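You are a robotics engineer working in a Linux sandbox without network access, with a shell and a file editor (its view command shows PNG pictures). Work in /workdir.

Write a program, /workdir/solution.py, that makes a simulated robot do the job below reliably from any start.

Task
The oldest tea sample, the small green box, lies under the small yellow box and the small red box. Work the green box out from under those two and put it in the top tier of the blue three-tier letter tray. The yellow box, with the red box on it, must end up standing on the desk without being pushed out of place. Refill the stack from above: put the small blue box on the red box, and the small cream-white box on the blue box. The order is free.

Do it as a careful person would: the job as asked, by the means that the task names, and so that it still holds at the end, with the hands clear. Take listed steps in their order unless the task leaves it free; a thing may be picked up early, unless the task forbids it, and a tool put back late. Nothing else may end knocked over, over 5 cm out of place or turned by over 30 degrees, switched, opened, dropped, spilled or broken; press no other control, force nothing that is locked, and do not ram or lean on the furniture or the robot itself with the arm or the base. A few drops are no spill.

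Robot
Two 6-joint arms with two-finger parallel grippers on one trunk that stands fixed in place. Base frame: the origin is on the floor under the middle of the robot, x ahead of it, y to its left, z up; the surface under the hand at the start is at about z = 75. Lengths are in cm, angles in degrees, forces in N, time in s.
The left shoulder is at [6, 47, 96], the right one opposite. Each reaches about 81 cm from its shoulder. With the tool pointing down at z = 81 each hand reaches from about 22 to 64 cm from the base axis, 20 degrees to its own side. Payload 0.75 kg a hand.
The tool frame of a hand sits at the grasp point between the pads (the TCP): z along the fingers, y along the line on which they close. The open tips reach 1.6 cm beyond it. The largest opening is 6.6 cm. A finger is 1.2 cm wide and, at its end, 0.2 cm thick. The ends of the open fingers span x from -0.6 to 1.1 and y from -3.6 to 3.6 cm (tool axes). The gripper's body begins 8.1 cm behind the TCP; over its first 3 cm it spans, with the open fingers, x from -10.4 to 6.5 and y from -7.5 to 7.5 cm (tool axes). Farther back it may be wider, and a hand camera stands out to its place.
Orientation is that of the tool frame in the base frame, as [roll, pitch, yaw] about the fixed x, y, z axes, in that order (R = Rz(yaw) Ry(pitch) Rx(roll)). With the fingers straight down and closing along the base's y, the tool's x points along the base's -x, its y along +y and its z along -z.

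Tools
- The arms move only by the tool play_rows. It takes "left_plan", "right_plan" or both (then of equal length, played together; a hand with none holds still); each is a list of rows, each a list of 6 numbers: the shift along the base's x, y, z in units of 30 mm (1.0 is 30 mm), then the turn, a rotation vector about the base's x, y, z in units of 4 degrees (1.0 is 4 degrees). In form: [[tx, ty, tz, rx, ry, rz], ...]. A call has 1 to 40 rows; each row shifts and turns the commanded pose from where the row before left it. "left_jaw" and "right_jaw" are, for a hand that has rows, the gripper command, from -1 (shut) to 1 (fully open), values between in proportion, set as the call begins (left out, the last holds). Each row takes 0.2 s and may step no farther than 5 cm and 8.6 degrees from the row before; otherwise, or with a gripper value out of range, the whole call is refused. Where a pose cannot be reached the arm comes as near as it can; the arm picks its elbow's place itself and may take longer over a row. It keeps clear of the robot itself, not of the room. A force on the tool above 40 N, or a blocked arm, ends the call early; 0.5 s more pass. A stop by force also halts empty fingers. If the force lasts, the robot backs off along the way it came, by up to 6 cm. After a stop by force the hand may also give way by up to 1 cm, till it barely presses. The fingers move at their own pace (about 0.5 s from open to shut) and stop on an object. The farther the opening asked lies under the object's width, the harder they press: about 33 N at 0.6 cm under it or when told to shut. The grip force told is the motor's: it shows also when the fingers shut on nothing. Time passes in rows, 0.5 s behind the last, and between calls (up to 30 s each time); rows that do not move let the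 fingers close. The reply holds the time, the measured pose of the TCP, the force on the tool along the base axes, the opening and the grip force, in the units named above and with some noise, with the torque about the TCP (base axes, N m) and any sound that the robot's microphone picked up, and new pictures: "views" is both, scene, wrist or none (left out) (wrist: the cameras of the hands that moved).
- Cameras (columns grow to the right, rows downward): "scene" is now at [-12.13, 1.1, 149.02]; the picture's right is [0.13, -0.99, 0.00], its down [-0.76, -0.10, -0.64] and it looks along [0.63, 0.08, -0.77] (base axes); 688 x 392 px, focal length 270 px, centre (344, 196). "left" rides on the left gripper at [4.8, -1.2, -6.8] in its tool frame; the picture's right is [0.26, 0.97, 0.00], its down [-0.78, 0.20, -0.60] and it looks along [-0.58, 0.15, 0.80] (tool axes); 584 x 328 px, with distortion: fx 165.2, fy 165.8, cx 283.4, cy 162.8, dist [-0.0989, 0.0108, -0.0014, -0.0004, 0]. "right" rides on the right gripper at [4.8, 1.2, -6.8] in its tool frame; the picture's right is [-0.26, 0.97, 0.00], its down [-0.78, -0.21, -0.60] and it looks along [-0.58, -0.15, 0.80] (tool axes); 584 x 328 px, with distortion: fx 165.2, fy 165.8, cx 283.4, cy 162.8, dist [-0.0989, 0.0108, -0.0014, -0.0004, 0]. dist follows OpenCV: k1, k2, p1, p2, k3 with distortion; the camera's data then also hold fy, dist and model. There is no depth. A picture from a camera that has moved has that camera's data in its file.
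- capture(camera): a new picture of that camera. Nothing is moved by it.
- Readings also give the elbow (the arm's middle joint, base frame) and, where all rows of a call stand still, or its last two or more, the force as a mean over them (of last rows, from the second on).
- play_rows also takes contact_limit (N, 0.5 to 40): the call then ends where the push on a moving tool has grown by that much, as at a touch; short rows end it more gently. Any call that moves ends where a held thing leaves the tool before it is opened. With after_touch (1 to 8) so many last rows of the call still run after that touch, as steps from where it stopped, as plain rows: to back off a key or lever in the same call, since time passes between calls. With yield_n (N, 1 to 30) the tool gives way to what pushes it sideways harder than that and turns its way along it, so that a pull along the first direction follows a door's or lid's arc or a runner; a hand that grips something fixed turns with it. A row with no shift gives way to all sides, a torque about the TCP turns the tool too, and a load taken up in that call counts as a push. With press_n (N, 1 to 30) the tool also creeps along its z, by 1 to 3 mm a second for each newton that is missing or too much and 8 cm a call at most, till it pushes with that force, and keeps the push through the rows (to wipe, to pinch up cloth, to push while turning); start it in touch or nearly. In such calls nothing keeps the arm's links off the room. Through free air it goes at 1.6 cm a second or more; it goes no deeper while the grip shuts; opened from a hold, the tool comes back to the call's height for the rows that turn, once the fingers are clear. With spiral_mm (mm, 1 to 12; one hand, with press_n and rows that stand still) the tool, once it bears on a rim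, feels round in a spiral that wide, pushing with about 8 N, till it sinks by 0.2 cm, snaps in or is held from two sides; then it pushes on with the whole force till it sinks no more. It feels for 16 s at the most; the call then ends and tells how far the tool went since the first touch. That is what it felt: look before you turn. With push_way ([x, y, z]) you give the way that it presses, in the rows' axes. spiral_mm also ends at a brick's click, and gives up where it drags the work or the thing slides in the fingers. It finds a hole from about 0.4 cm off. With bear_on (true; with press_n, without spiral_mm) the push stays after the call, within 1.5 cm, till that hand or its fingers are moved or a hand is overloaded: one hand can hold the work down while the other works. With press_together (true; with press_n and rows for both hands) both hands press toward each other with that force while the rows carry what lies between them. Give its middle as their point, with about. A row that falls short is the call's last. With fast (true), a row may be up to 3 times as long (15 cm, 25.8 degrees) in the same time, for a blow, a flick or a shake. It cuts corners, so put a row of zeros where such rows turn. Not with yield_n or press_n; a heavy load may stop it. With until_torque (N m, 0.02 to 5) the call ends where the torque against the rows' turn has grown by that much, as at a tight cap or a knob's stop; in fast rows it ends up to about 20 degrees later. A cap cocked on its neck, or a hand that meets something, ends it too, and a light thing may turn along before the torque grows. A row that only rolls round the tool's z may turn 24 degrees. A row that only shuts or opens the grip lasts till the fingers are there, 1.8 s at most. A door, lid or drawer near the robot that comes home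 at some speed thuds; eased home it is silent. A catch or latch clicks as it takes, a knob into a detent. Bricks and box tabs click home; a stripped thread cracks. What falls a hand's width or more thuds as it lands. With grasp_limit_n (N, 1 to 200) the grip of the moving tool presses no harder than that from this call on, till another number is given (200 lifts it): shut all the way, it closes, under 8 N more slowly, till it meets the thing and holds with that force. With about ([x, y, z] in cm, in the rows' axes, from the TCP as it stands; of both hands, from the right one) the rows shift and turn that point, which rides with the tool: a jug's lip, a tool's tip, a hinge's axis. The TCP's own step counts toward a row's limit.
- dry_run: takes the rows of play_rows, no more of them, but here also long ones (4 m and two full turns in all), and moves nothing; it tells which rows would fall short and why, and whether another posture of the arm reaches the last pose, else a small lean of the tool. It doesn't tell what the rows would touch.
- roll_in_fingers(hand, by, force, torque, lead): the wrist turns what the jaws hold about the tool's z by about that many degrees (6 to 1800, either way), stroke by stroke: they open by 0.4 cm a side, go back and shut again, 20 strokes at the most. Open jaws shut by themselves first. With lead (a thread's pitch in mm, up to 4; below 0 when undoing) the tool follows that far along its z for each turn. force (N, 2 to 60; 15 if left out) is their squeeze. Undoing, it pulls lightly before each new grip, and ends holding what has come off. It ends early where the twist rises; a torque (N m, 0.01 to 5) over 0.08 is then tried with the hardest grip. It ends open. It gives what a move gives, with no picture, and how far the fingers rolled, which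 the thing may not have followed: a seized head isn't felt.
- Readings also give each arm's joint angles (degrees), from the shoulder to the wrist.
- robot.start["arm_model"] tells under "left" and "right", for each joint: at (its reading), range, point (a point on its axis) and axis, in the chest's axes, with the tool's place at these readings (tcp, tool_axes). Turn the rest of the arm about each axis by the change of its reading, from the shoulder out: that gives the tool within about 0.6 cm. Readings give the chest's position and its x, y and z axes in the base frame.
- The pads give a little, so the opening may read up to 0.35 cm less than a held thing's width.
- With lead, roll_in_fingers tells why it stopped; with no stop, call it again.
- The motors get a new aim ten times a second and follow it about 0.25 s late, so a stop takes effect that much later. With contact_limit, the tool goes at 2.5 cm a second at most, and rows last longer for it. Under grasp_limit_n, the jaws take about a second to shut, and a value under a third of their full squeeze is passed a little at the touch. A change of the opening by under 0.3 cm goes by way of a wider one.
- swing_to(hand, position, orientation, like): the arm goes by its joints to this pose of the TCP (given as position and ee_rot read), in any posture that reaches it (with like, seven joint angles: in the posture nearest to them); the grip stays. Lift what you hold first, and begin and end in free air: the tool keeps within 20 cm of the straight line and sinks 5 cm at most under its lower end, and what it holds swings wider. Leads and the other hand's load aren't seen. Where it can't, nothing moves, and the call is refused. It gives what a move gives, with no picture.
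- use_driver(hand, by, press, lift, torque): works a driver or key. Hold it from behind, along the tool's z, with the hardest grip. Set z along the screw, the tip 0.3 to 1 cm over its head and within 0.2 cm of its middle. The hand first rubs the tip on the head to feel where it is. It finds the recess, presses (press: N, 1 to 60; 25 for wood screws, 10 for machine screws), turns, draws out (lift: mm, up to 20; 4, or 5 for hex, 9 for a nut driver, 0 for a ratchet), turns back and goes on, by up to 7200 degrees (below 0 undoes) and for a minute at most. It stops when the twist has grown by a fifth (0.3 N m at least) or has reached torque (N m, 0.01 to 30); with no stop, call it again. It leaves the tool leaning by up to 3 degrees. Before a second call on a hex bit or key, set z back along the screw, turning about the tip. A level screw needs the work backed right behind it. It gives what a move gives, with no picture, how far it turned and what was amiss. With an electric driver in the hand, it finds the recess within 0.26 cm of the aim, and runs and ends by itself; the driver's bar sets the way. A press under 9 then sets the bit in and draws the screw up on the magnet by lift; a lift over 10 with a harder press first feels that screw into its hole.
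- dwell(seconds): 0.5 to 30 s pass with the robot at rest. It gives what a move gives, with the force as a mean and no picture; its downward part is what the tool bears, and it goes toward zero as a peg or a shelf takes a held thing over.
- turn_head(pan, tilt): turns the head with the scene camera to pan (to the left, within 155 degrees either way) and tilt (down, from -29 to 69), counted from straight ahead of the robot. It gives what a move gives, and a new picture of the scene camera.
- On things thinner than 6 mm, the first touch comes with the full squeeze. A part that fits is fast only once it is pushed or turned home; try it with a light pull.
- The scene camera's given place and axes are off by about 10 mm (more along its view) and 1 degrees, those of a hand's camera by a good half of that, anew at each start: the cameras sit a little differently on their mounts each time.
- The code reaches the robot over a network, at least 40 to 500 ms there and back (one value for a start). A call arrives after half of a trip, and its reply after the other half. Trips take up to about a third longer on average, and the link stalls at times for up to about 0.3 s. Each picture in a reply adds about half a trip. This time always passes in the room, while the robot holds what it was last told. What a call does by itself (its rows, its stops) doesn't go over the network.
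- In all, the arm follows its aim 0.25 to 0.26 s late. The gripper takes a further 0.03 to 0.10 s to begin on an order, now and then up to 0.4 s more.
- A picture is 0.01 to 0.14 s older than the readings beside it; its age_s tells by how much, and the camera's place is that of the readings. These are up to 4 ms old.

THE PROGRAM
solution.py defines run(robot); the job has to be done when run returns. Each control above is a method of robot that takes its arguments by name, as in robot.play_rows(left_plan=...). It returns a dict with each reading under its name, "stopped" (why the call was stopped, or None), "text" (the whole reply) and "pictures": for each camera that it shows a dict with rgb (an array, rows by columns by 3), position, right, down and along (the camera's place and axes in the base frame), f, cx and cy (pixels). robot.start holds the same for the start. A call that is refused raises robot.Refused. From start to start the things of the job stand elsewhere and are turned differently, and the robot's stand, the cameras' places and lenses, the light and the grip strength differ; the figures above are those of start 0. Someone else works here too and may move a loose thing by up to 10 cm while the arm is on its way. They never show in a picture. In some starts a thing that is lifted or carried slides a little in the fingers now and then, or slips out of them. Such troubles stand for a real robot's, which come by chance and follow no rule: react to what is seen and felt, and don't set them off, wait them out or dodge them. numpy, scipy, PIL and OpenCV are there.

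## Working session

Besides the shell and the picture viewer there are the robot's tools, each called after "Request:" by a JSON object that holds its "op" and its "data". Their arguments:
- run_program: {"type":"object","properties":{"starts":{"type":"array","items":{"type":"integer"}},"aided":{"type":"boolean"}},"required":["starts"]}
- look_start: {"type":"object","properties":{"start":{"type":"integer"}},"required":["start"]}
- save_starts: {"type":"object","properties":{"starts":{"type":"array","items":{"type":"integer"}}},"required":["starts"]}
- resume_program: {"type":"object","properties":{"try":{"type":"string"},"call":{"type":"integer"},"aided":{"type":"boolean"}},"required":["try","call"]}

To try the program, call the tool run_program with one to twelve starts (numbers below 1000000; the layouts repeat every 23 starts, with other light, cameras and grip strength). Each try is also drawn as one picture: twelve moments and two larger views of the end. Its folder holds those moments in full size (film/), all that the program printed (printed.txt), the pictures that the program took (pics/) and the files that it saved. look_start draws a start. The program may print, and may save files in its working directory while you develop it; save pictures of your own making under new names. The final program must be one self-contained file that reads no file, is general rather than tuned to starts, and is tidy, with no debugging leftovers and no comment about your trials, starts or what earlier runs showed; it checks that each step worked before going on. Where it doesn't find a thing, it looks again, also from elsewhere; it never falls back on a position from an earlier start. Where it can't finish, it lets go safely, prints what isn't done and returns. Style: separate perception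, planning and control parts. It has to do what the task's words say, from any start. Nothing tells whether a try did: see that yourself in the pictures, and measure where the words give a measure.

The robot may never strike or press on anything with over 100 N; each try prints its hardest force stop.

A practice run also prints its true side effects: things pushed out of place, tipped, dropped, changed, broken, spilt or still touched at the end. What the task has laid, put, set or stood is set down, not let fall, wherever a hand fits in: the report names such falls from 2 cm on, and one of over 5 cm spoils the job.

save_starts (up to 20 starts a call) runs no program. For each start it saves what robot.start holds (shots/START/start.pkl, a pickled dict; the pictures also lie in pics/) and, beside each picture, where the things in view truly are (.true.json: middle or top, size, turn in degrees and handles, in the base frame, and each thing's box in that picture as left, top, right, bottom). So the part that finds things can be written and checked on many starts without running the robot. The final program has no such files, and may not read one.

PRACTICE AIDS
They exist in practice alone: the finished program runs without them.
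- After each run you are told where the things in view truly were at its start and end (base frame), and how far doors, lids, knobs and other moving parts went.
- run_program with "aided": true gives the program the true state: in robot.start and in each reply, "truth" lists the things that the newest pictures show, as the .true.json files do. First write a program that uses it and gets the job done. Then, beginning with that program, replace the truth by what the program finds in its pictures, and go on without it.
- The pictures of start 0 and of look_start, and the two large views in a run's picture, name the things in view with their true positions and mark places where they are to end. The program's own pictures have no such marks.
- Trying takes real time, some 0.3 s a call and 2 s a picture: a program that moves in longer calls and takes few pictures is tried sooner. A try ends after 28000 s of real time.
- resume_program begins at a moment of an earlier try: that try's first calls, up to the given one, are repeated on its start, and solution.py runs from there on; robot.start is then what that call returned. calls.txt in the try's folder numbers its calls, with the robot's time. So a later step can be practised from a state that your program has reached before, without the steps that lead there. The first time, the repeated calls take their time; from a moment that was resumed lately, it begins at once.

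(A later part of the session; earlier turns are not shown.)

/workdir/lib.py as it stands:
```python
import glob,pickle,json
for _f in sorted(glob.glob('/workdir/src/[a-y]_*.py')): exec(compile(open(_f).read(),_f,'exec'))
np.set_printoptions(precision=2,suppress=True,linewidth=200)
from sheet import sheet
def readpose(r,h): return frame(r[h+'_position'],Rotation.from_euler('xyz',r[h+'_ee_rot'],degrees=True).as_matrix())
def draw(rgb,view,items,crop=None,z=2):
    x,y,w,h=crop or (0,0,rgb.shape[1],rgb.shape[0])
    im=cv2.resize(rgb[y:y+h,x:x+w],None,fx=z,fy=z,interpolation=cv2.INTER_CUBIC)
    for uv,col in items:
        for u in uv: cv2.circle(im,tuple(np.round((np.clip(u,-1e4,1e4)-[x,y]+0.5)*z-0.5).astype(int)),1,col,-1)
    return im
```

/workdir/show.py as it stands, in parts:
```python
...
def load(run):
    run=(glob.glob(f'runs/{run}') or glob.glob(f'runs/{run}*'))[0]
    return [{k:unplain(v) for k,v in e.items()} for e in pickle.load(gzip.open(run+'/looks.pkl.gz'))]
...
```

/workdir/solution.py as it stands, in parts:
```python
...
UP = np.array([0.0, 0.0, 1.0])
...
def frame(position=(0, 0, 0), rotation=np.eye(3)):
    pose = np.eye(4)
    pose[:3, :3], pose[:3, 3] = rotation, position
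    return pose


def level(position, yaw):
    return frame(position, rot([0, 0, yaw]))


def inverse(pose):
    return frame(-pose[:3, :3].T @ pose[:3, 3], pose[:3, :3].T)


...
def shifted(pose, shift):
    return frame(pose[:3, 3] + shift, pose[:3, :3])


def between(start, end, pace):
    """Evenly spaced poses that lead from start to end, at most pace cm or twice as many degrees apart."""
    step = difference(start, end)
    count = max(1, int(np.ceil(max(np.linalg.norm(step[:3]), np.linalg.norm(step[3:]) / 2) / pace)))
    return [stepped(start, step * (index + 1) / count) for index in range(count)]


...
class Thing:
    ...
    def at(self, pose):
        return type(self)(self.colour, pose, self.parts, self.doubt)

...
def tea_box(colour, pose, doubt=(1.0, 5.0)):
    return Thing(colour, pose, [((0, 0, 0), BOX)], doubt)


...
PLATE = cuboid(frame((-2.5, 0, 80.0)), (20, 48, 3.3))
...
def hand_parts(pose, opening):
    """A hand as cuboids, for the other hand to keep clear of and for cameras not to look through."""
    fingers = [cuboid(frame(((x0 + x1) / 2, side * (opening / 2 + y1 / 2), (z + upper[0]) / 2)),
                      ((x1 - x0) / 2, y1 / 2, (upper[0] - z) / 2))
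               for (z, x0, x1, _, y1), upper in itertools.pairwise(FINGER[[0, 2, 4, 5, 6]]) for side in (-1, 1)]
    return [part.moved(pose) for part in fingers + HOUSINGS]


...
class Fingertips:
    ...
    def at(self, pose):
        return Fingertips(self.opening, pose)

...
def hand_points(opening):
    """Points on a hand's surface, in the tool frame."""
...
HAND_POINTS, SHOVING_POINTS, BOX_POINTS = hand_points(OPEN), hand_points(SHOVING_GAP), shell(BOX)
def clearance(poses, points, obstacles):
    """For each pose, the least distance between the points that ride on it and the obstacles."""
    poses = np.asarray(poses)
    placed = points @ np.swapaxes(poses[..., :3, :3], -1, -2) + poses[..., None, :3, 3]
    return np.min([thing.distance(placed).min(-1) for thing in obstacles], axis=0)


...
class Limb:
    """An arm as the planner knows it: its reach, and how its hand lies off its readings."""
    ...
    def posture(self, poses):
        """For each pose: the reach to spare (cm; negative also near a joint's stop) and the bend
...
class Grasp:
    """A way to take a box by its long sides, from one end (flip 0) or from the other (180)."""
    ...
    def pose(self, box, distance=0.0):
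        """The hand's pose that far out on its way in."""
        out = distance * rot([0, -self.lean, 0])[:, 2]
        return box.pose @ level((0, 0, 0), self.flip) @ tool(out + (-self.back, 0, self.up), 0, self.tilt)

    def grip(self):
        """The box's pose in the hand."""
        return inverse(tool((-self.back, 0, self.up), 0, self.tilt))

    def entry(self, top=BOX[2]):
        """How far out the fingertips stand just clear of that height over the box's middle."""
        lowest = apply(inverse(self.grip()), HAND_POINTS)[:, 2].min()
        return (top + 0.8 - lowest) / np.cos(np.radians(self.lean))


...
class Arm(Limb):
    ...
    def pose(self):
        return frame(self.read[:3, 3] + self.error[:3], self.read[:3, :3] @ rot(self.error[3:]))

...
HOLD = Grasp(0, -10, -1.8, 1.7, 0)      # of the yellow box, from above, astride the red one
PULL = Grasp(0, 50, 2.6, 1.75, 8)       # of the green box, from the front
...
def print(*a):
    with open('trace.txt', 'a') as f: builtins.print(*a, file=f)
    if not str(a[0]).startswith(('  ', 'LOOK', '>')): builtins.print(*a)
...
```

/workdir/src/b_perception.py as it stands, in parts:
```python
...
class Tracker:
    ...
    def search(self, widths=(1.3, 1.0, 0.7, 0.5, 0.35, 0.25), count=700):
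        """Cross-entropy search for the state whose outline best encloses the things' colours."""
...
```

```bash
cd /workdir && cat > t_way.py <<'E'
from solution import *
def test(EASE,PULL,WAY,verbose=False):
    EASE=np.array(EASE,float)
    g=tea_box('green',level((32,5.8,77.25),0)); y=g.at(level((32,5.8,81.75),0))
    H=shifted(HOLD.pose(y),EASE)
    pair=[y.at(shifted(y.pose,EASE)),y.at(shifted(y.pose,EASE+4.5*UP))]
    hold=hand_parts(H,5.8)
    L=Limb('right'); pts=hand_points(5.8)
    print('EASE',EASE,PULL)
    inn=[PULL.pose(g,d) for d in np.linspace(PULL.entry()+5.5,0,12)]
    print('  in: holder %.1f pair %.1f plate %.1f'%tuple(clearance(inn,HAND_POINTS,o).min() for o in (hold,pair,[PLATE])))
    P=[PULL.pose(g)]+[g.pose@level(*s)@inverse(PULL.grip()) for s in WAY]
    for s,a,b in zip(WAY,P,P[1:]):
        ps=np.array(between(a,b,0.5)); bs=ps@PULL.grip()
        print('  ',s,'hand-holder %.1f hand-pair %.1f box-holder %.1f box-pair %.1f plate %.1f spare %.1f'%(clearance(ps,pts,hold).min(),clearance(ps,pts,pair).min(),clearance(bs,BOX_POINTS,hold).min(),clearance(bs,BOX_POINTS,pair).min(),clearance(ps,pts,[PLATE]).min(),L.posture(ps)[0].min()))
test((2.3,0,1.3),PULL,(((0, 0, 0.35), 0), ((0, 2.5, 0.35), 0), ((0, 5, 0.35), 9),((0, 7.8, 0.35), 14), ((-1, 7.8, 4.3), 14), ((-6, 7.8, 10.3), 14)))
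W=(((0, 0, 0.35), 0), ((0, 3, 0.35), 4), ((0, 7.0, 0.35), 10), ((0, 7.2, 4.3), 10), ((-6, 7.2, 8.3), 10))
test((2.3,-1,1.8),PULL,W)
test((2.3,-1,1.8),Grasp(0,50,2.3,1.75,0),W)
test((2.3,-1,2.0),Grasp(0,45,2.3,1.6,0),W)
test((2.3,-1,2.3),Grasp(0,50,2.3,1.5,0),W)
E
python3 t_way.py
python3 - <<'E'
import pickle,glob,sys
sys.path.insert(0,'/workdir')
from solution import *
for f in sorted(glob.glob('/workdir/runs/01[23]_*/calls.pkl')):
    C=pickle.load(open(f,'rb'))
    k=next(i for i,c in enumerate(C) if c[1].get('right_jaw')==-1)
    out=[]
    for i in range(k-10,k+1):
        r=C[i][2]
        P=frame(r['right_position'],Rotation.from_euler('xyz',r['right_ee_rot'],degrees=True).as_matrix())
        out.append('%.1f%s'%(clearance([P],HAND_POINTS,[PLATE])[0],'*' if 'out of reach' in r['text'] else ''))
    print(f.split('/')[-2],' '.join(out),P[:3,3],np.degrees(np.arcsin(-P[2,0])).round(1))
E
```

```text
EASE [2.3 0.  1.3] Grasp(flip=0, tilt=50, back=2.6, up=1.75, lean=8)
EASE [ 2.3 -1.   1.8] Grasp(flip=0, tilt=50, back=2.6, up=1.75, lean=8)
EASE [ 2.3 -1.   1.8] Grasp(flip=0, tilt=50, back=2.3, up=1.75, lean=0)
EASE [ 2.3 -1.   2. ] Grasp(flip=0, tilt=45, back=2.3, up=1.6, lean=0)
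EASE [ 2.3 -1.   2.3] Grasp(flip=0, tilt=50, back=2.3, up=1.5, lean=0)
012_start2 1.4 1.4 1.0 1.1 1.1 1.1 0.8 0.8 0.8 1.3 1.3 [29.1   0.49 78.36] 47.3
012_start20 1.0 1.2 1.3 1.3 1.1 1.0 1.1 1.1 1.3 1.6 1.6 [29.5   5.61 78.77] 48.3
012_start4 4.3 4.3 1.9 1.9 1.1 1.2 1.2 1.2 1.5 1.5 1.5 [29.33  6.81 79.63] 52.8
013_start24 3.6 3.5 1.3 1.2 0.3* 0.3* 0.3* 0.4 0.3 0.7 0.7 [28.61  7.17 79.15] 52.2
013_start28 5.4 2.0 2.0 1.4 1.5 1.5 1.5 1.6 1.9 2.0 2.0 [29.73  0.33 78.91] 48.1
013_start29 1.2 1.2 1.2 1.2 1.3 1.3 1.3 1.3 1.4 1.6 1.7 [29.53  6.64 79.64] 52.9
013_start30 4.7 3.9 3.9 2.0 2.1 0.4 0.4 0.4 0.4 0.8 0.8 [28.72  7.16 79.63] 52.8
013_start31 4.7 4.7 1.9 1.9 1.8 1.8 1.8 1.9 2.0 2.1 2.1 [30.07  5.07 78.78] 49.1
013_start32 4.6 4.6 1.7 1.7 1.6 1.6 1.7 1.9 2.1 1.9 1.9 [30.16  0.57 78.78] 50.4
013_start33 1.9 1.9 1.7 1.7 1.8 1.9 1.8 1.9 1.9 2.1 2.1 [30.12  5.3  78.7 ] 49.1
013_start34 2.0 1.5 1.5 0.8 0.9 0.9 0.9 1.0 1.1 1.1 1.2 [28.95  5.93 78.84] 47.4
```

```bash
cd /workdir && rm -f trace.txt && sed -i 's/^from solution import \*/from solution import *\nfrom builtins import print/' t_way.py && python3 t_way.py
```

```text
EASE [2.3 0.  1.3] Grasp(flip=0, tilt=50, back=2.6, up=1.75, lean=8)
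  in: holder 3.1 pair 0.3 plate 1.1
   ((0, 0, 0.35), 0) hand-holder 3.1 hand-pair 1.0 box-holder 3.3 box-pair 1.0 plate 1.6 spare 6.1
   ((0, 2.5, 0.35), 0) hand-holder 3.1 hand-pair 0.9 box-holder 3.3 box-pair 1.0 plate 1.6 spare 3.6
   ((0, 5, 0.35), 9) hand-holder 2.8 hand-pair 0.3 box-holder 3.2 box-pair 1.0 plate 1.5 spare 3.6
   ((0, 7.8, 0.35), 14) hand-holder 2.8 hand-pair 0.1 box-holder 3.2 box-pair 1.0 plate 1.5 spare 2.6
   ((-1, 7.8, 4.3), 14) hand-holder 3.6 hand-pair 0.2 box-holder 1.5 box-pair 1.4 plate 0.6 spare 2.6
   ((-6, 7.8, 10.3), 14) hand-holder 4.3 hand-pair 1.1 box-holder 0.8 box-pair 1.7 plate 0.9 spare 2.9
EASE [ 2.3 -1.   1.8] Grasp(flip=0, tilt=50, back=2.6, up=1.75, lean=8)
  in: holder 3.1 pair 0.1 plate 1.1
   ((0, 0, 0.35), 0) hand-holder 3.3 hand-pair 1.1 box-holder 3.8 box-pair 1.5 plate 1.6 spare 6.1
   ((0, 3, 0.35), 4) hand-holder 3.2 hand-pair 0.9 box-holder 3.8 box-pair 1.5 plate 1.5 spare 4.3
   ((0, 7.0, 0.35), 10) hand-holder 3.1 hand-pair 0.5 box-holder 3.7 box-pair 1.5 plate 1.5 spare 2.2
   ((0, 7.2, 4.3), 10) hand-holder 3.5 hand-pair 0.6 box-holder 1.8 box-pair 1.7 plate 1.5 spare 2.1
   ((-6, 7.2, 8.3), 10) hand-holder 3.8 hand-pair 0.9 box-holder 1.3 box-pair 2.0 plate 1.2 spare 2.2
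EASE [ 2.3 -1.   1.8] Grasp(flip=0, tilt=50, back=2.3, up=1.75, lean=0)
  in: holder 2.4 pair -0.6 plate 1.9
   ((0, 0, 0.35), 0) hand-holder 3.1 hand-pair 0.9 box-holder 3.8 box-pair 1.5 plate 1.9 spare 6.0
   ((0, 3, 0.35), 4) hand-holder 2.9 hand-pair 0.7 box-holder 3.8 box-pair 1.5 plate 1.8 spare 4.3
   ((0, 7.0, 0.35), 10) hand-holder 2.9 hand-pair 0.3 box-holder 3.7 box-pair 1.5 plate 1.7 spare 2.1
   ((0, 7.2, 4.3), 10) hand-holder 3.3 hand-pair 0.3 box-holder 1.8 box-pair 1.7 plate 1.7 spare 2.0
   ((-6, 7.2, 8.3), 10) hand-holder 3.6 hand-pair 0.7 box-holder 1.3 box-pair 2.0 plate 1.4 spare 2.1
EASE [ 2.3 -1.   2. ] Grasp(flip=0, tilt=45, back=2.3, up=1.6, lean=0)
  in: holder 1.4 pair -0.6 plate 2.0
   ((0, 0, 0.35), 0) hand-holder 2.0 hand-pair 0.9 box-holder 4.0 box-pair 1.7 plate 2.0 spare 5.9
   ((0, 3, 0.35), 4) hand-holder 1.9 hand-pair 0.6 box-holder 4.0 box-pair 1.7 plate 1.9 spare 4.0
   ((0, 7.0, 0.35), 10) hand-holder 1.8 hand-pair 0.3 box-holder 3.9 box-pair 1.7 plate 1.8 spare 1.8
   ((0, 7.2, 4.3), 10) hand-holder 3.4 hand-pair 0.3 box-holder 1.9 box-pair 1.8 plate 1.8 spare 1.6
   ((-6, 7.2, 8.3), 10) hand-holder 3.8 hand-pair 0.6 box-holder 1.3 box-pair 2.0 plate 2.0 spare 1.7
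EASE [ 2.3 -1.   2.3] Grasp(flip=0, tilt=50, back=2.3, up=1.5, lean=0)
  in: holder 2.6 pair -0.6 plate 1.9
   ((0, 0, 0.35), 0) hand-holder 3.4 hand-pair 1.3 box-holder 4.3 box-pair 2.0 plate 1.9 spare 6.0
   ((0, 3, 0.35), 4) hand-holder 3.2 hand-pair 1.0 box-holder 4.3 box-pair 2.0 plate 1.8 spare 4.2
   ((0, 7.0, 0.35), 10) hand-holder 3.2 hand-pair 0.6 box-holder 4.2 box-pair 2.0 plate 1.7 spare 2.1
   ((0, 7.2, 4.3), 10) hand-holder 3.6 hand-pair 0.3 box-holder 1.9 box-pair 1.8 plate 1.7 spare 2.0
   ((-6, 7.2, 8.3), 10) hand-holder 3.8 hand-pair 0.7 box-holder 1.4 box-pair 2.0 plate 1.2 spare 2.1
```

```bash
cd /workdir && head -17 t_way.py > t_way2.py && cat >> t_way2.py <<'E'
W=(((0, 0, 0.35), 0), ((0, 3, 0.35), 4), ((0, 7.8, 0.35), 14), ((0, 8.0, 4.3), 15), ((-5, 8.0, 8.3), 15))
test((2.5,0,1.8),Grasp(0,50,2.5,1.7,4),W)
test((2.5,0,1.9),Grasp(0,50,2.4,1.6,4),W)
W=(((0, 0, 0.35), 0), ((0, 3, 0.35), 4), ((0, 7.8, 0.35), 14), ((-0.3, 8.3, 4.8), 17), ((-5, 8.3, 8.3), 17))
test((2.5,0,1.9),Grasp(0,50,2.4,1.6,4),W)
E
python3 t_way2.py; cat t_all.py; cat t_seq.py; cat shows.py
```

```text
EASE [2.3 0.  1.3] Grasp(flip=0, tilt=50, back=2.6, up=1.75, lean=8)
  in: holder 3.1 pair 0.3 plate 1.1
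   ((0, 0, 0.35), 0) hand-holder 3.1 hand-pair 1.0 box-holder 3.3 box-pair 1.0 plate 1.6 spare 6.1
   ((0, 2.5, 0.35), 0) hand-holder 3.1 hand-pair 0.9 box-holder 3.3 box-pair 1.0 plate 1.6 spare 3.6
   ((0, 5, 0.35), 9) hand-holder 2.8 hand-pair 0.3 box-holder 3.2 box-pair 1.0 plate 1.5 spare 3.6
   ((0, 7.8, 0.35), 14) hand-holder 2.8 hand-pair 0.1 box-holder 3.2 box-pair 1.0 plate 1.5 spare 2.6
   ((-1, 7.8, 4.3), 14) hand-holder 3.6 hand-pair 0.2 box-holder 1.5 box-pair 1.4 plate 0.6 spare 2.6
   ((-6, 7.8, 10.3), 14) hand-holder 4.3 hand-pair 1.1 box-holder 0.8 box-pair 1.7 plate 0.9 spare 2.9
EASE [2.5 0.  1.8] Grasp(flip=0, tilt=50, back=2.5, up=1.7, lean=4)
  in: holder 3.1 pair 0.3 plate 1.5
   ((0, 0, 0.35), 0) hand-holder 3.4 hand-pair 1.3 box-holder 3.8 box-pair 1.5 plate 1.7 spare 6.0
   ((0, 3, 0.35), 4) hand-holder 3.3 hand-pair 1.0 box-holder 3.8 box-pair 1.5 plate 1.6 spare 4.3
   ((0, 7.8, 0.35), 14) hand-holder 3.1 hand-pair 0.3 box-holder 3.7 box-pair 1.5 plate 1.6 spare 2.5
   ((0, 8.0, 4.3), 15) hand-holder 3.3 hand-pair 0.2 box-holder 1.9 box-pair 1.4 plate 1.6 spare 2.6
   ((-5, 8.0, 8.3), 15) hand-holder 3.6 hand-pair 0.5 box-holder 1.4 box-pair 1.6 plate 1.3 spare 2.8
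EASE [2.5 0.  1.9] Grasp(flip=0, tilt=50, back=2.4, up=1.6, lean=4)
  in: holder 3.0 pair 0.3 plate 1.6
   ((0, 0, 0.35), 0) hand-holder 3.4 hand-pair 1.3 box-holder 3.9 box-pair 1.6 plate 1.8 spare 6.0
   ((0, 3, 0.35), 4) hand-holder 3.3 hand-pair 1.1 box-holder 3.9 box-pair 1.6 plate 1.7 spare 4.3
   ((0, 7.8, 0.35), 14) hand-holder 3.1 hand-pair 0.3 box-holder 3.8 box-pair 1.6 plate 1.7 spare 2.5
   ((0, 8.0, 4.3), 15) hand-holder 3.3 hand-pair 0.1 box-holder 1.9 box-pair 1.4 plate 1.7 spare 2.5
   ((-5, 8.0, 8.3), 15) hand-holder 3.6 hand-pair 0.5 box-holder 1.4 box-pair 1.6 plate 1.3 spare 2.7
EASE [2.5 0.  1.9] Grasp(flip=0, tilt=50, back=2.4, up=1.6, lean=4)
  in: holder 3.0 pair 0.3 plate 1.6
   ((0, 0, 0.35), 0) hand-holder 3.4 hand-pair 1.3 box-holder 3.9 box-pair 1.6 plate 1.8 spare 6.0
   ((0, 3, 0.35), 4) hand-holder 3.3 hand-pair 1.1 box-holder 3.9 box-pair 1.6 plate 1.7 spare 4.3
   ((0, 7.8, 0.35), 14) hand-holder 3.1 hand-pair 0.3 box-holder 3.8 box-pair 1.6 plate 1.7 spare 2.5
   ((-0.3, 8.3, 4.8), 17) hand-holder 3.4 hand-pair 0.2 box-holder 1.9 box-pair 1.5 plate 1.5 spare 2.5
   ((-5, 8.3, 8.3), 17) hand-holder 3.7 hand-pair 0.7 box-holder 1.7 box-pair 1.9 plate 1.6 spare 3.1
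# replay all looks of runs singly; compare with what was seen then
from show import *
import copy,time
from multiprocessing import Pool
def one(run):
    out=[]
    for k,e in enumerate(load(run)):
        v=viewof(e); W=copy.deepcopy(e['before']); W.fixed=[PLATE]; t=time.process_time()
        seen,mo,d=W.observe(v,e['camera'],e['blockers'],e['sought']); notes=[]
        for g in W.groups:
            c=g[0]; was=c in e['seen']; now=[x for x in g if x in seen]
            m=seen[now[0]] if now else None
            if m and m.missing: notes.append(f'MISSING {m.missing}')
            if was and not m: notes.append('-'+c)
            elif m and not was: notes.append('+%s %.2f/%d d%.1f'%(c,m.support,m.seen,np.linalg.norm(W[c].place-e['before'][c].place)))
            elif m:
                dd=difference(e['after'][c].pose,W[c].pose)
                if np.linalg.norm(dd[:3])>0.4 or abs(wrap(dd[5],W[c].period))>3: notes.append('~%s %.2f/%d d%.1f %.0f'%(c,m.support,m.seen,np.linalg.norm(dd[:3]),dd[5]))
                elif m.support<0.7: notes.append('weak %s %.2f/%d'%(c,m.support,m.seen))
        if notes: out.append(f'{k}: '+', '.join(notes)+' (%.1fs)'%(time.process_time()-t))
    return run+'  '+' | '.join(out)
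if __name__=='__main__':
    runs=[os.path.basename(r) for a in sys.argv[1:] for r in sorted(glob.glob('runs/'+a))] if (os:=__import__('os')) else 0
    with Pool(2) as p:
        for r in p.imap(one,runs): print(r)
# replay a sequence of looks with the present code: carries the hand's error along
from show import *
import copy
ims=[]
for a in sys.argv[1:]:
    run,ks=a.split(':'); L=load(run); ks=list(map(int,ks.split(','))); W=copy.deepcopy(L[ks[0]]['before']); undo=np.eye(4)
    if not hasattr(W,'fixed'): W.fixed=[PLATE]
    W.things['tray']=letter_tray(W['tray'].pose,W['tray'].doubt); acc=np.zeros(6)
    for k in ks:
        e=dict(L[k]); v=viewof(e); cam=e['camera']
        fix=twist(acc,cam.pivot); e['camera']=Guess(fix@cam.pose,cam.sigma,apply(fix,cam.pivot))
        seen,mo,d=W.observe(v,e['camera'],e['blockers'])
        step=difference(frame(e['camera'].pivot),mo@frame(e['camera'].pivot))
        acc=acc+step-difference(frame(cam.pivot),L[k]['motion']@frame(cam.pivot))
        e['held']=[h.moved(mo@fix@inverse(L[k]['motion'])) for h in e['held']]
        print(run,k,step,'sd',d,{c:(W[c].place[:2],round(heading(W[c].pose)),round(m.support,2),round(m.seen)) for c,m in seen.items()})
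        ims.append(overlay(e,W,mo,seen,f'{run[4:]} {k}'))
sheet(ims,'view/s.png',3 if len(ims)>4 else 2)
from show import *
ims=[]
for a in sys.argv[1:]:
    run,ks=a.split(':'); L=load(run)
    for k in map(int,ks.split(',')): ims.append(overlay(L[k],L[k]['after'],L[k]['motion'],L[k]['seen'],f'{run[4:]} {k} #{L[k]["n"]}'))
sheet(ims,'view/s.png',3 if len(ims)>4 else 2)
```

```bash
cd /workdir && grep -A1 "held white" runs/013_start28/trace.txt runs/012_start2/trace.txt runs/013_start32/trace.txt | cut -c1-210; cat show.py
```

```text
runs/013_start28/trace.txt:   held white [  0.29  -0.15  -0.51  -2.55 -12.22   0.17]
runs/013_start28/trace.txt-LOOK 25 #135 [-0.02  0.52  0.57 -2.17 -3.46 -0.78] tray[s1.00 n28 65.6 -3.8 -2] yellow[s0.90 n38 32.5 -0.1 1] cpu 0.5
--
runs/013_start28/trace.txt:   held white [-0.12  0.08  0.9   1.68 11.6  -0.17]
runs/013_start28/trace.txt-LOOK 26 #138 [ 0.17 -0.16 -0.   -0.56  0.66 -0.82] tray[s1.00 n40 65.6 -3.8 -0] yellow[s0.69 n41 32.4 -0.0 0] cpu 0.7
--
runs/012_start2/trace.txt:   held white [  0.24  -0.16  -0.63  -3.61 -10.52   0.75]
runs/012_start2/trace.txt-LOOK 24 #125 [ 0.53  0.08  0.57 -2.96 -3.59 -1.31] tray[s1.00 n31 65.8 -2.5 -180] yellow[s0.92 n36 32.7 0.8 2] cpu 0.5
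--
runs/012_start2/trace.txt:   held white [-0.09  0.11  0.64  2.07 10.78 -0.29]
runs/012_start2/trace.txt-LOOK 25 #127 [ 0.02  0.08 -0.07 -0.97  0.87  0.07] tray[s0.98 n46 65.6 -2.5 -178] yellow[s0.80 n35 32.7 0.8 1] cpu 0.5
--
runs/013_start32/trace.txt:   held white [ 0.09  0.09  0.24  1.42 -4.5  -0.24]
runs/013_start32/trace.txt-LOOK 26 #133 [ 0.04 -0.23  1.11 -0.89 -1.72  0.53] tray[s0.95 n38 65.0 -2.2 -0] yellow[s0.98 n48 32.1 0.9 -1] cpu 0.4
--
runs/013_start32/trace.txt:   held white [ 0.11  0.01  0.23 -0.76  8.78  0.5 ]
runs/013_start32/trace.txt-LOOK 27 #135 [ 0.14 -0.01 -0.09  0.34  0.41  0.24] tray[s0.97 n57 65.0 -2.2 -1] yellow[s1.00 n17 32.0 0.9 -2] cpu 0.4
from lib import *
import gzip,sys
def unplain(x):
    if isinstance(x,list): return [unplain(v) for v in x]
    if isinstance(x,tuple) and x and isinstance(x[0],str):
        if x[0]=='World':
            W=World(); W.things={k:unplain(v) for k,v in x[1].items()}; W.groups=x[2]; W.lost=x[3]; return W
        if x[0]=='Thing': return globals()[x[1]](*x[2:])
        if x[0]=='Guess': return Guess(*x[1:])
    return x
def load(run):
    run=(glob.glob(f'runs/{run}') or glob.glob(f'runs/{run}*'))[0]
    return [{k:unplain(v) for k,v in e.items()} for e in pickle.load(gzip.open(run+'/looks.pkl.gz'))]
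def viewof(e):
    v=View(e['picture']); v.free_depth=e['depth'].astype('f4'); return v
def overlay(e,W,motion,seen,label='',z=1):
    v=viewof(e); C=motion@e['camera'].pose; items=[]
    for th in W.others()[1:]:
        p=th.edges(C[:3,3])[0]; p=p[v.shows(C,p,W.others())]
        if len(p): items.append((v.project(C,p),(0,255,0) if th.colour in seen else (255,0,255)))
    for th in e['held']: items.append((v.project(C,th.edges(C[:3,3])[0]),(0,255,255)))
    im=draw(e['picture']['rgb'],v,items,None,z)[:328*z,:584*z].copy(); cv2.putText(im,label,(5,320*z),0,0.6,(0,255,0),2); return im
if __name__=='__main__':
    L=load(sys.argv[1]); ks=[int(a) for a in sys.argv[2:]] or range(len(L))
    sheet([overlay(L[k],L[k]['after'],L[k]['motion'],L[k]['seen'],f'{k} #{L[k]["n"]}') for k in ks],'view/s.png',3 if len(ks)>4 else 2)
```

```bash
cd /workdir && python3 shows.py 013_start28:25,26 013_start32:26,27 013_start29:23,25
```

```text
(no output)
```

View /workdir/view/s.png

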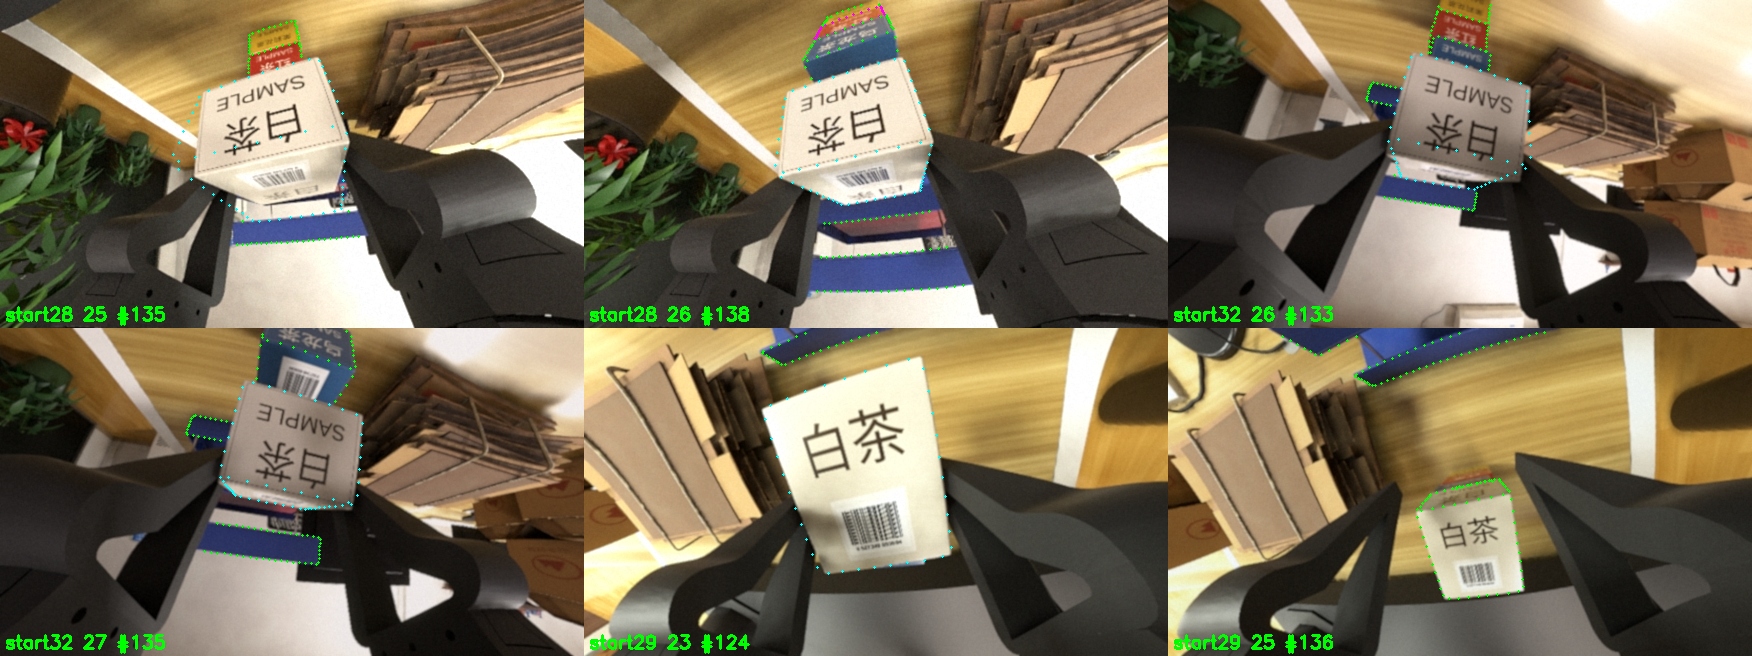

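```bash
cd /workdir && python3 - <<'E'
import glob,re
for f in sorted(glob.glob('runs/01[23]_*/trace.txt')):
    L=open(f).read().splitlines(); out=[]
    for i,l in enumerate(L):
        if re.search(r'jaw . 6.6',l) and 'miss' in L[i-1]:
            m=re.search(r'to \((.*?)\) miss \[(.*?)\].*F\[(.*?)\]',L[i-1])
            out.append('z%s dz%s Fz%s'%(m.group(1).split()[2],m.group(2).split()[2],m.group(3).split()[2]))
    print(f.split('/')[1],' | '.join(out))
E
cat t_plan.py truthw.py
```

```text
012_start2 z78.60 dz0.42 Fz14. | z101.58 dz0.21 Fz4. | z86.88 dz0.34 Fz6. | z91.05 dz0.25 Fz7.
012_start20 z88.10 dz0.52 Fz-8. | z78.68 dz0.4 Fz8. | z101.56 dz0.36 Fz6. | z87.43 dz0.3 Fz9. | z90.94 dz0.93 Fz10.
012_start4 z78.73 dz0.45 Fz9. | z101.44 dz0.62 Fz8. | z86.71 dz0.46 Fz8. | z91.62 dz0.17 Fz11.
013_start24 z78.56 dz0.81 Fz12. | z101.94 dz-0.12 Fz6. | z86.72 dz0.13 Fz7.
013_start28 z78.36 dz0.44 Fz10. | z101.36 dz1.55 Fz11. | z88.34 dz-0.01 Fz-9. | z86.79 dz0.46 Fz8. | z91.57 dz0.45 Fz7.
013_start29 z78.56 dz0.47 Fz12. | z101.49 dz0.71 Fz7. | z86.74 dz0.29 Fz11. | z91.16 dz0.73 Fz15.
013_start30 z78.55 dz0.44 Fz8. | z101.64 dz-0.09 Fz5. | z86.93 dz0.37 Fz8. | z91.20 dz0.34 Fz8.
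013_start31 z78.59 dz0.42 Fz11. | z101.61 dz0.11 Fz5. | z86.56 dz0.24 Fz10. | z91.56 dz0.28 Fz6.
013_start32 z78.59 dz0.45 Fz10. | z101.34 dz-0.1 Fz13. | z87.93 dz0.29 Fz6. | z92.28 dz0.81 Fz9.
013_start33 z78.48 dz0.46 Fz8. | z101.66 dz0.56 Fz7. | z86.81 dz0.31 Fz8. | z89.52 dz0.58 Fz-8. | z91.35 dz0.41 Fz9.
013_start34 z78.72 dz0.39 Fz11. | z101.84 dz0.05 Fz6. | z87.26 dz0.5 Fz7. | z91.40 dz0.5 Fz6.
from lib import *
from truthw import true_world
import time
limbs=[Limb(s) for s in HANDS]
for i in range(23):
    W=true_world(i); g=W.remove('green')
    for c in ('yellow','red'): W.things[c]=W[c].moved(frame((0,0,-4.5)))
    out=[]
    for c,b in (('blue','red'),('white','blue')):
        t=time.time(); cost,l,gr=plan_grasp(limbs,W,c,on_box(b))
        P=W[c].pose; out.append('%s(%.0f %.0f y%.0f)'%(c[0],*P[:2,3],wrap(heading(P),180))+(' %.1f %s az%.0f t%d b%.1f u%.1f %.1fs'%(cost,l.side[0],heading(gr.pose(W[c])),gr.tilt,gr.back,gr.up,time.time()-t) if l else ' NONE'))
        W.things[c]=W[c].at(shifted(W[b].pose,(0,0,4.5)))
    print(i,'%.0f'%g.place[1],' | '.join(out))
from lib import *
def true_world(i,done=()):
    T=json.load(open(f'shots/{i}/pics/000_scene.true.json'))['things']
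    for n in('left','right'): T+=json.load(open(f'shots/{i}/pics/000_{n}.true.json'))['things']
    tb=sorted({(*t['centre'],wrap(t['yaw']+90,180)) for t in T if t['name'].startswith('tea')})
    sy=[t[1] for t in tb if t[2]>85][0]
    st=sorted([t for t in tb if t[:2]==(32,sy)],key=lambda t:t[2]); lo=sorted([t for t in tb if t[:2]!=(32,sy)],key=lambda t:-t[0])
    s=pickle.load(open(f'shots/{i}/start.pkl','rb')); v=View(s['pictures']['scene'])
    def blue(t): c=v.project(v.stated,np.array(t[:3])).astype(int); return -v.pure['blue'][c[1]-12:c[1]+12,c[0]-12:c[0]+12].sum()
    lo.sort(key=blue); W=World()
    for c,t,on in zip(('green','yellow','red','blue','white'),st+lo,(None,'green','green',None,None)): W.add(tea_box(c,level(np.array(t[:3])+(0,0,.05),t[3]),(.6,2)),on)
    W.add(letter_tray(frame(np.r_[[t['top'][:2] for t in T if 'tier' in t['name']][0],75]),(.6,2))); return W
```

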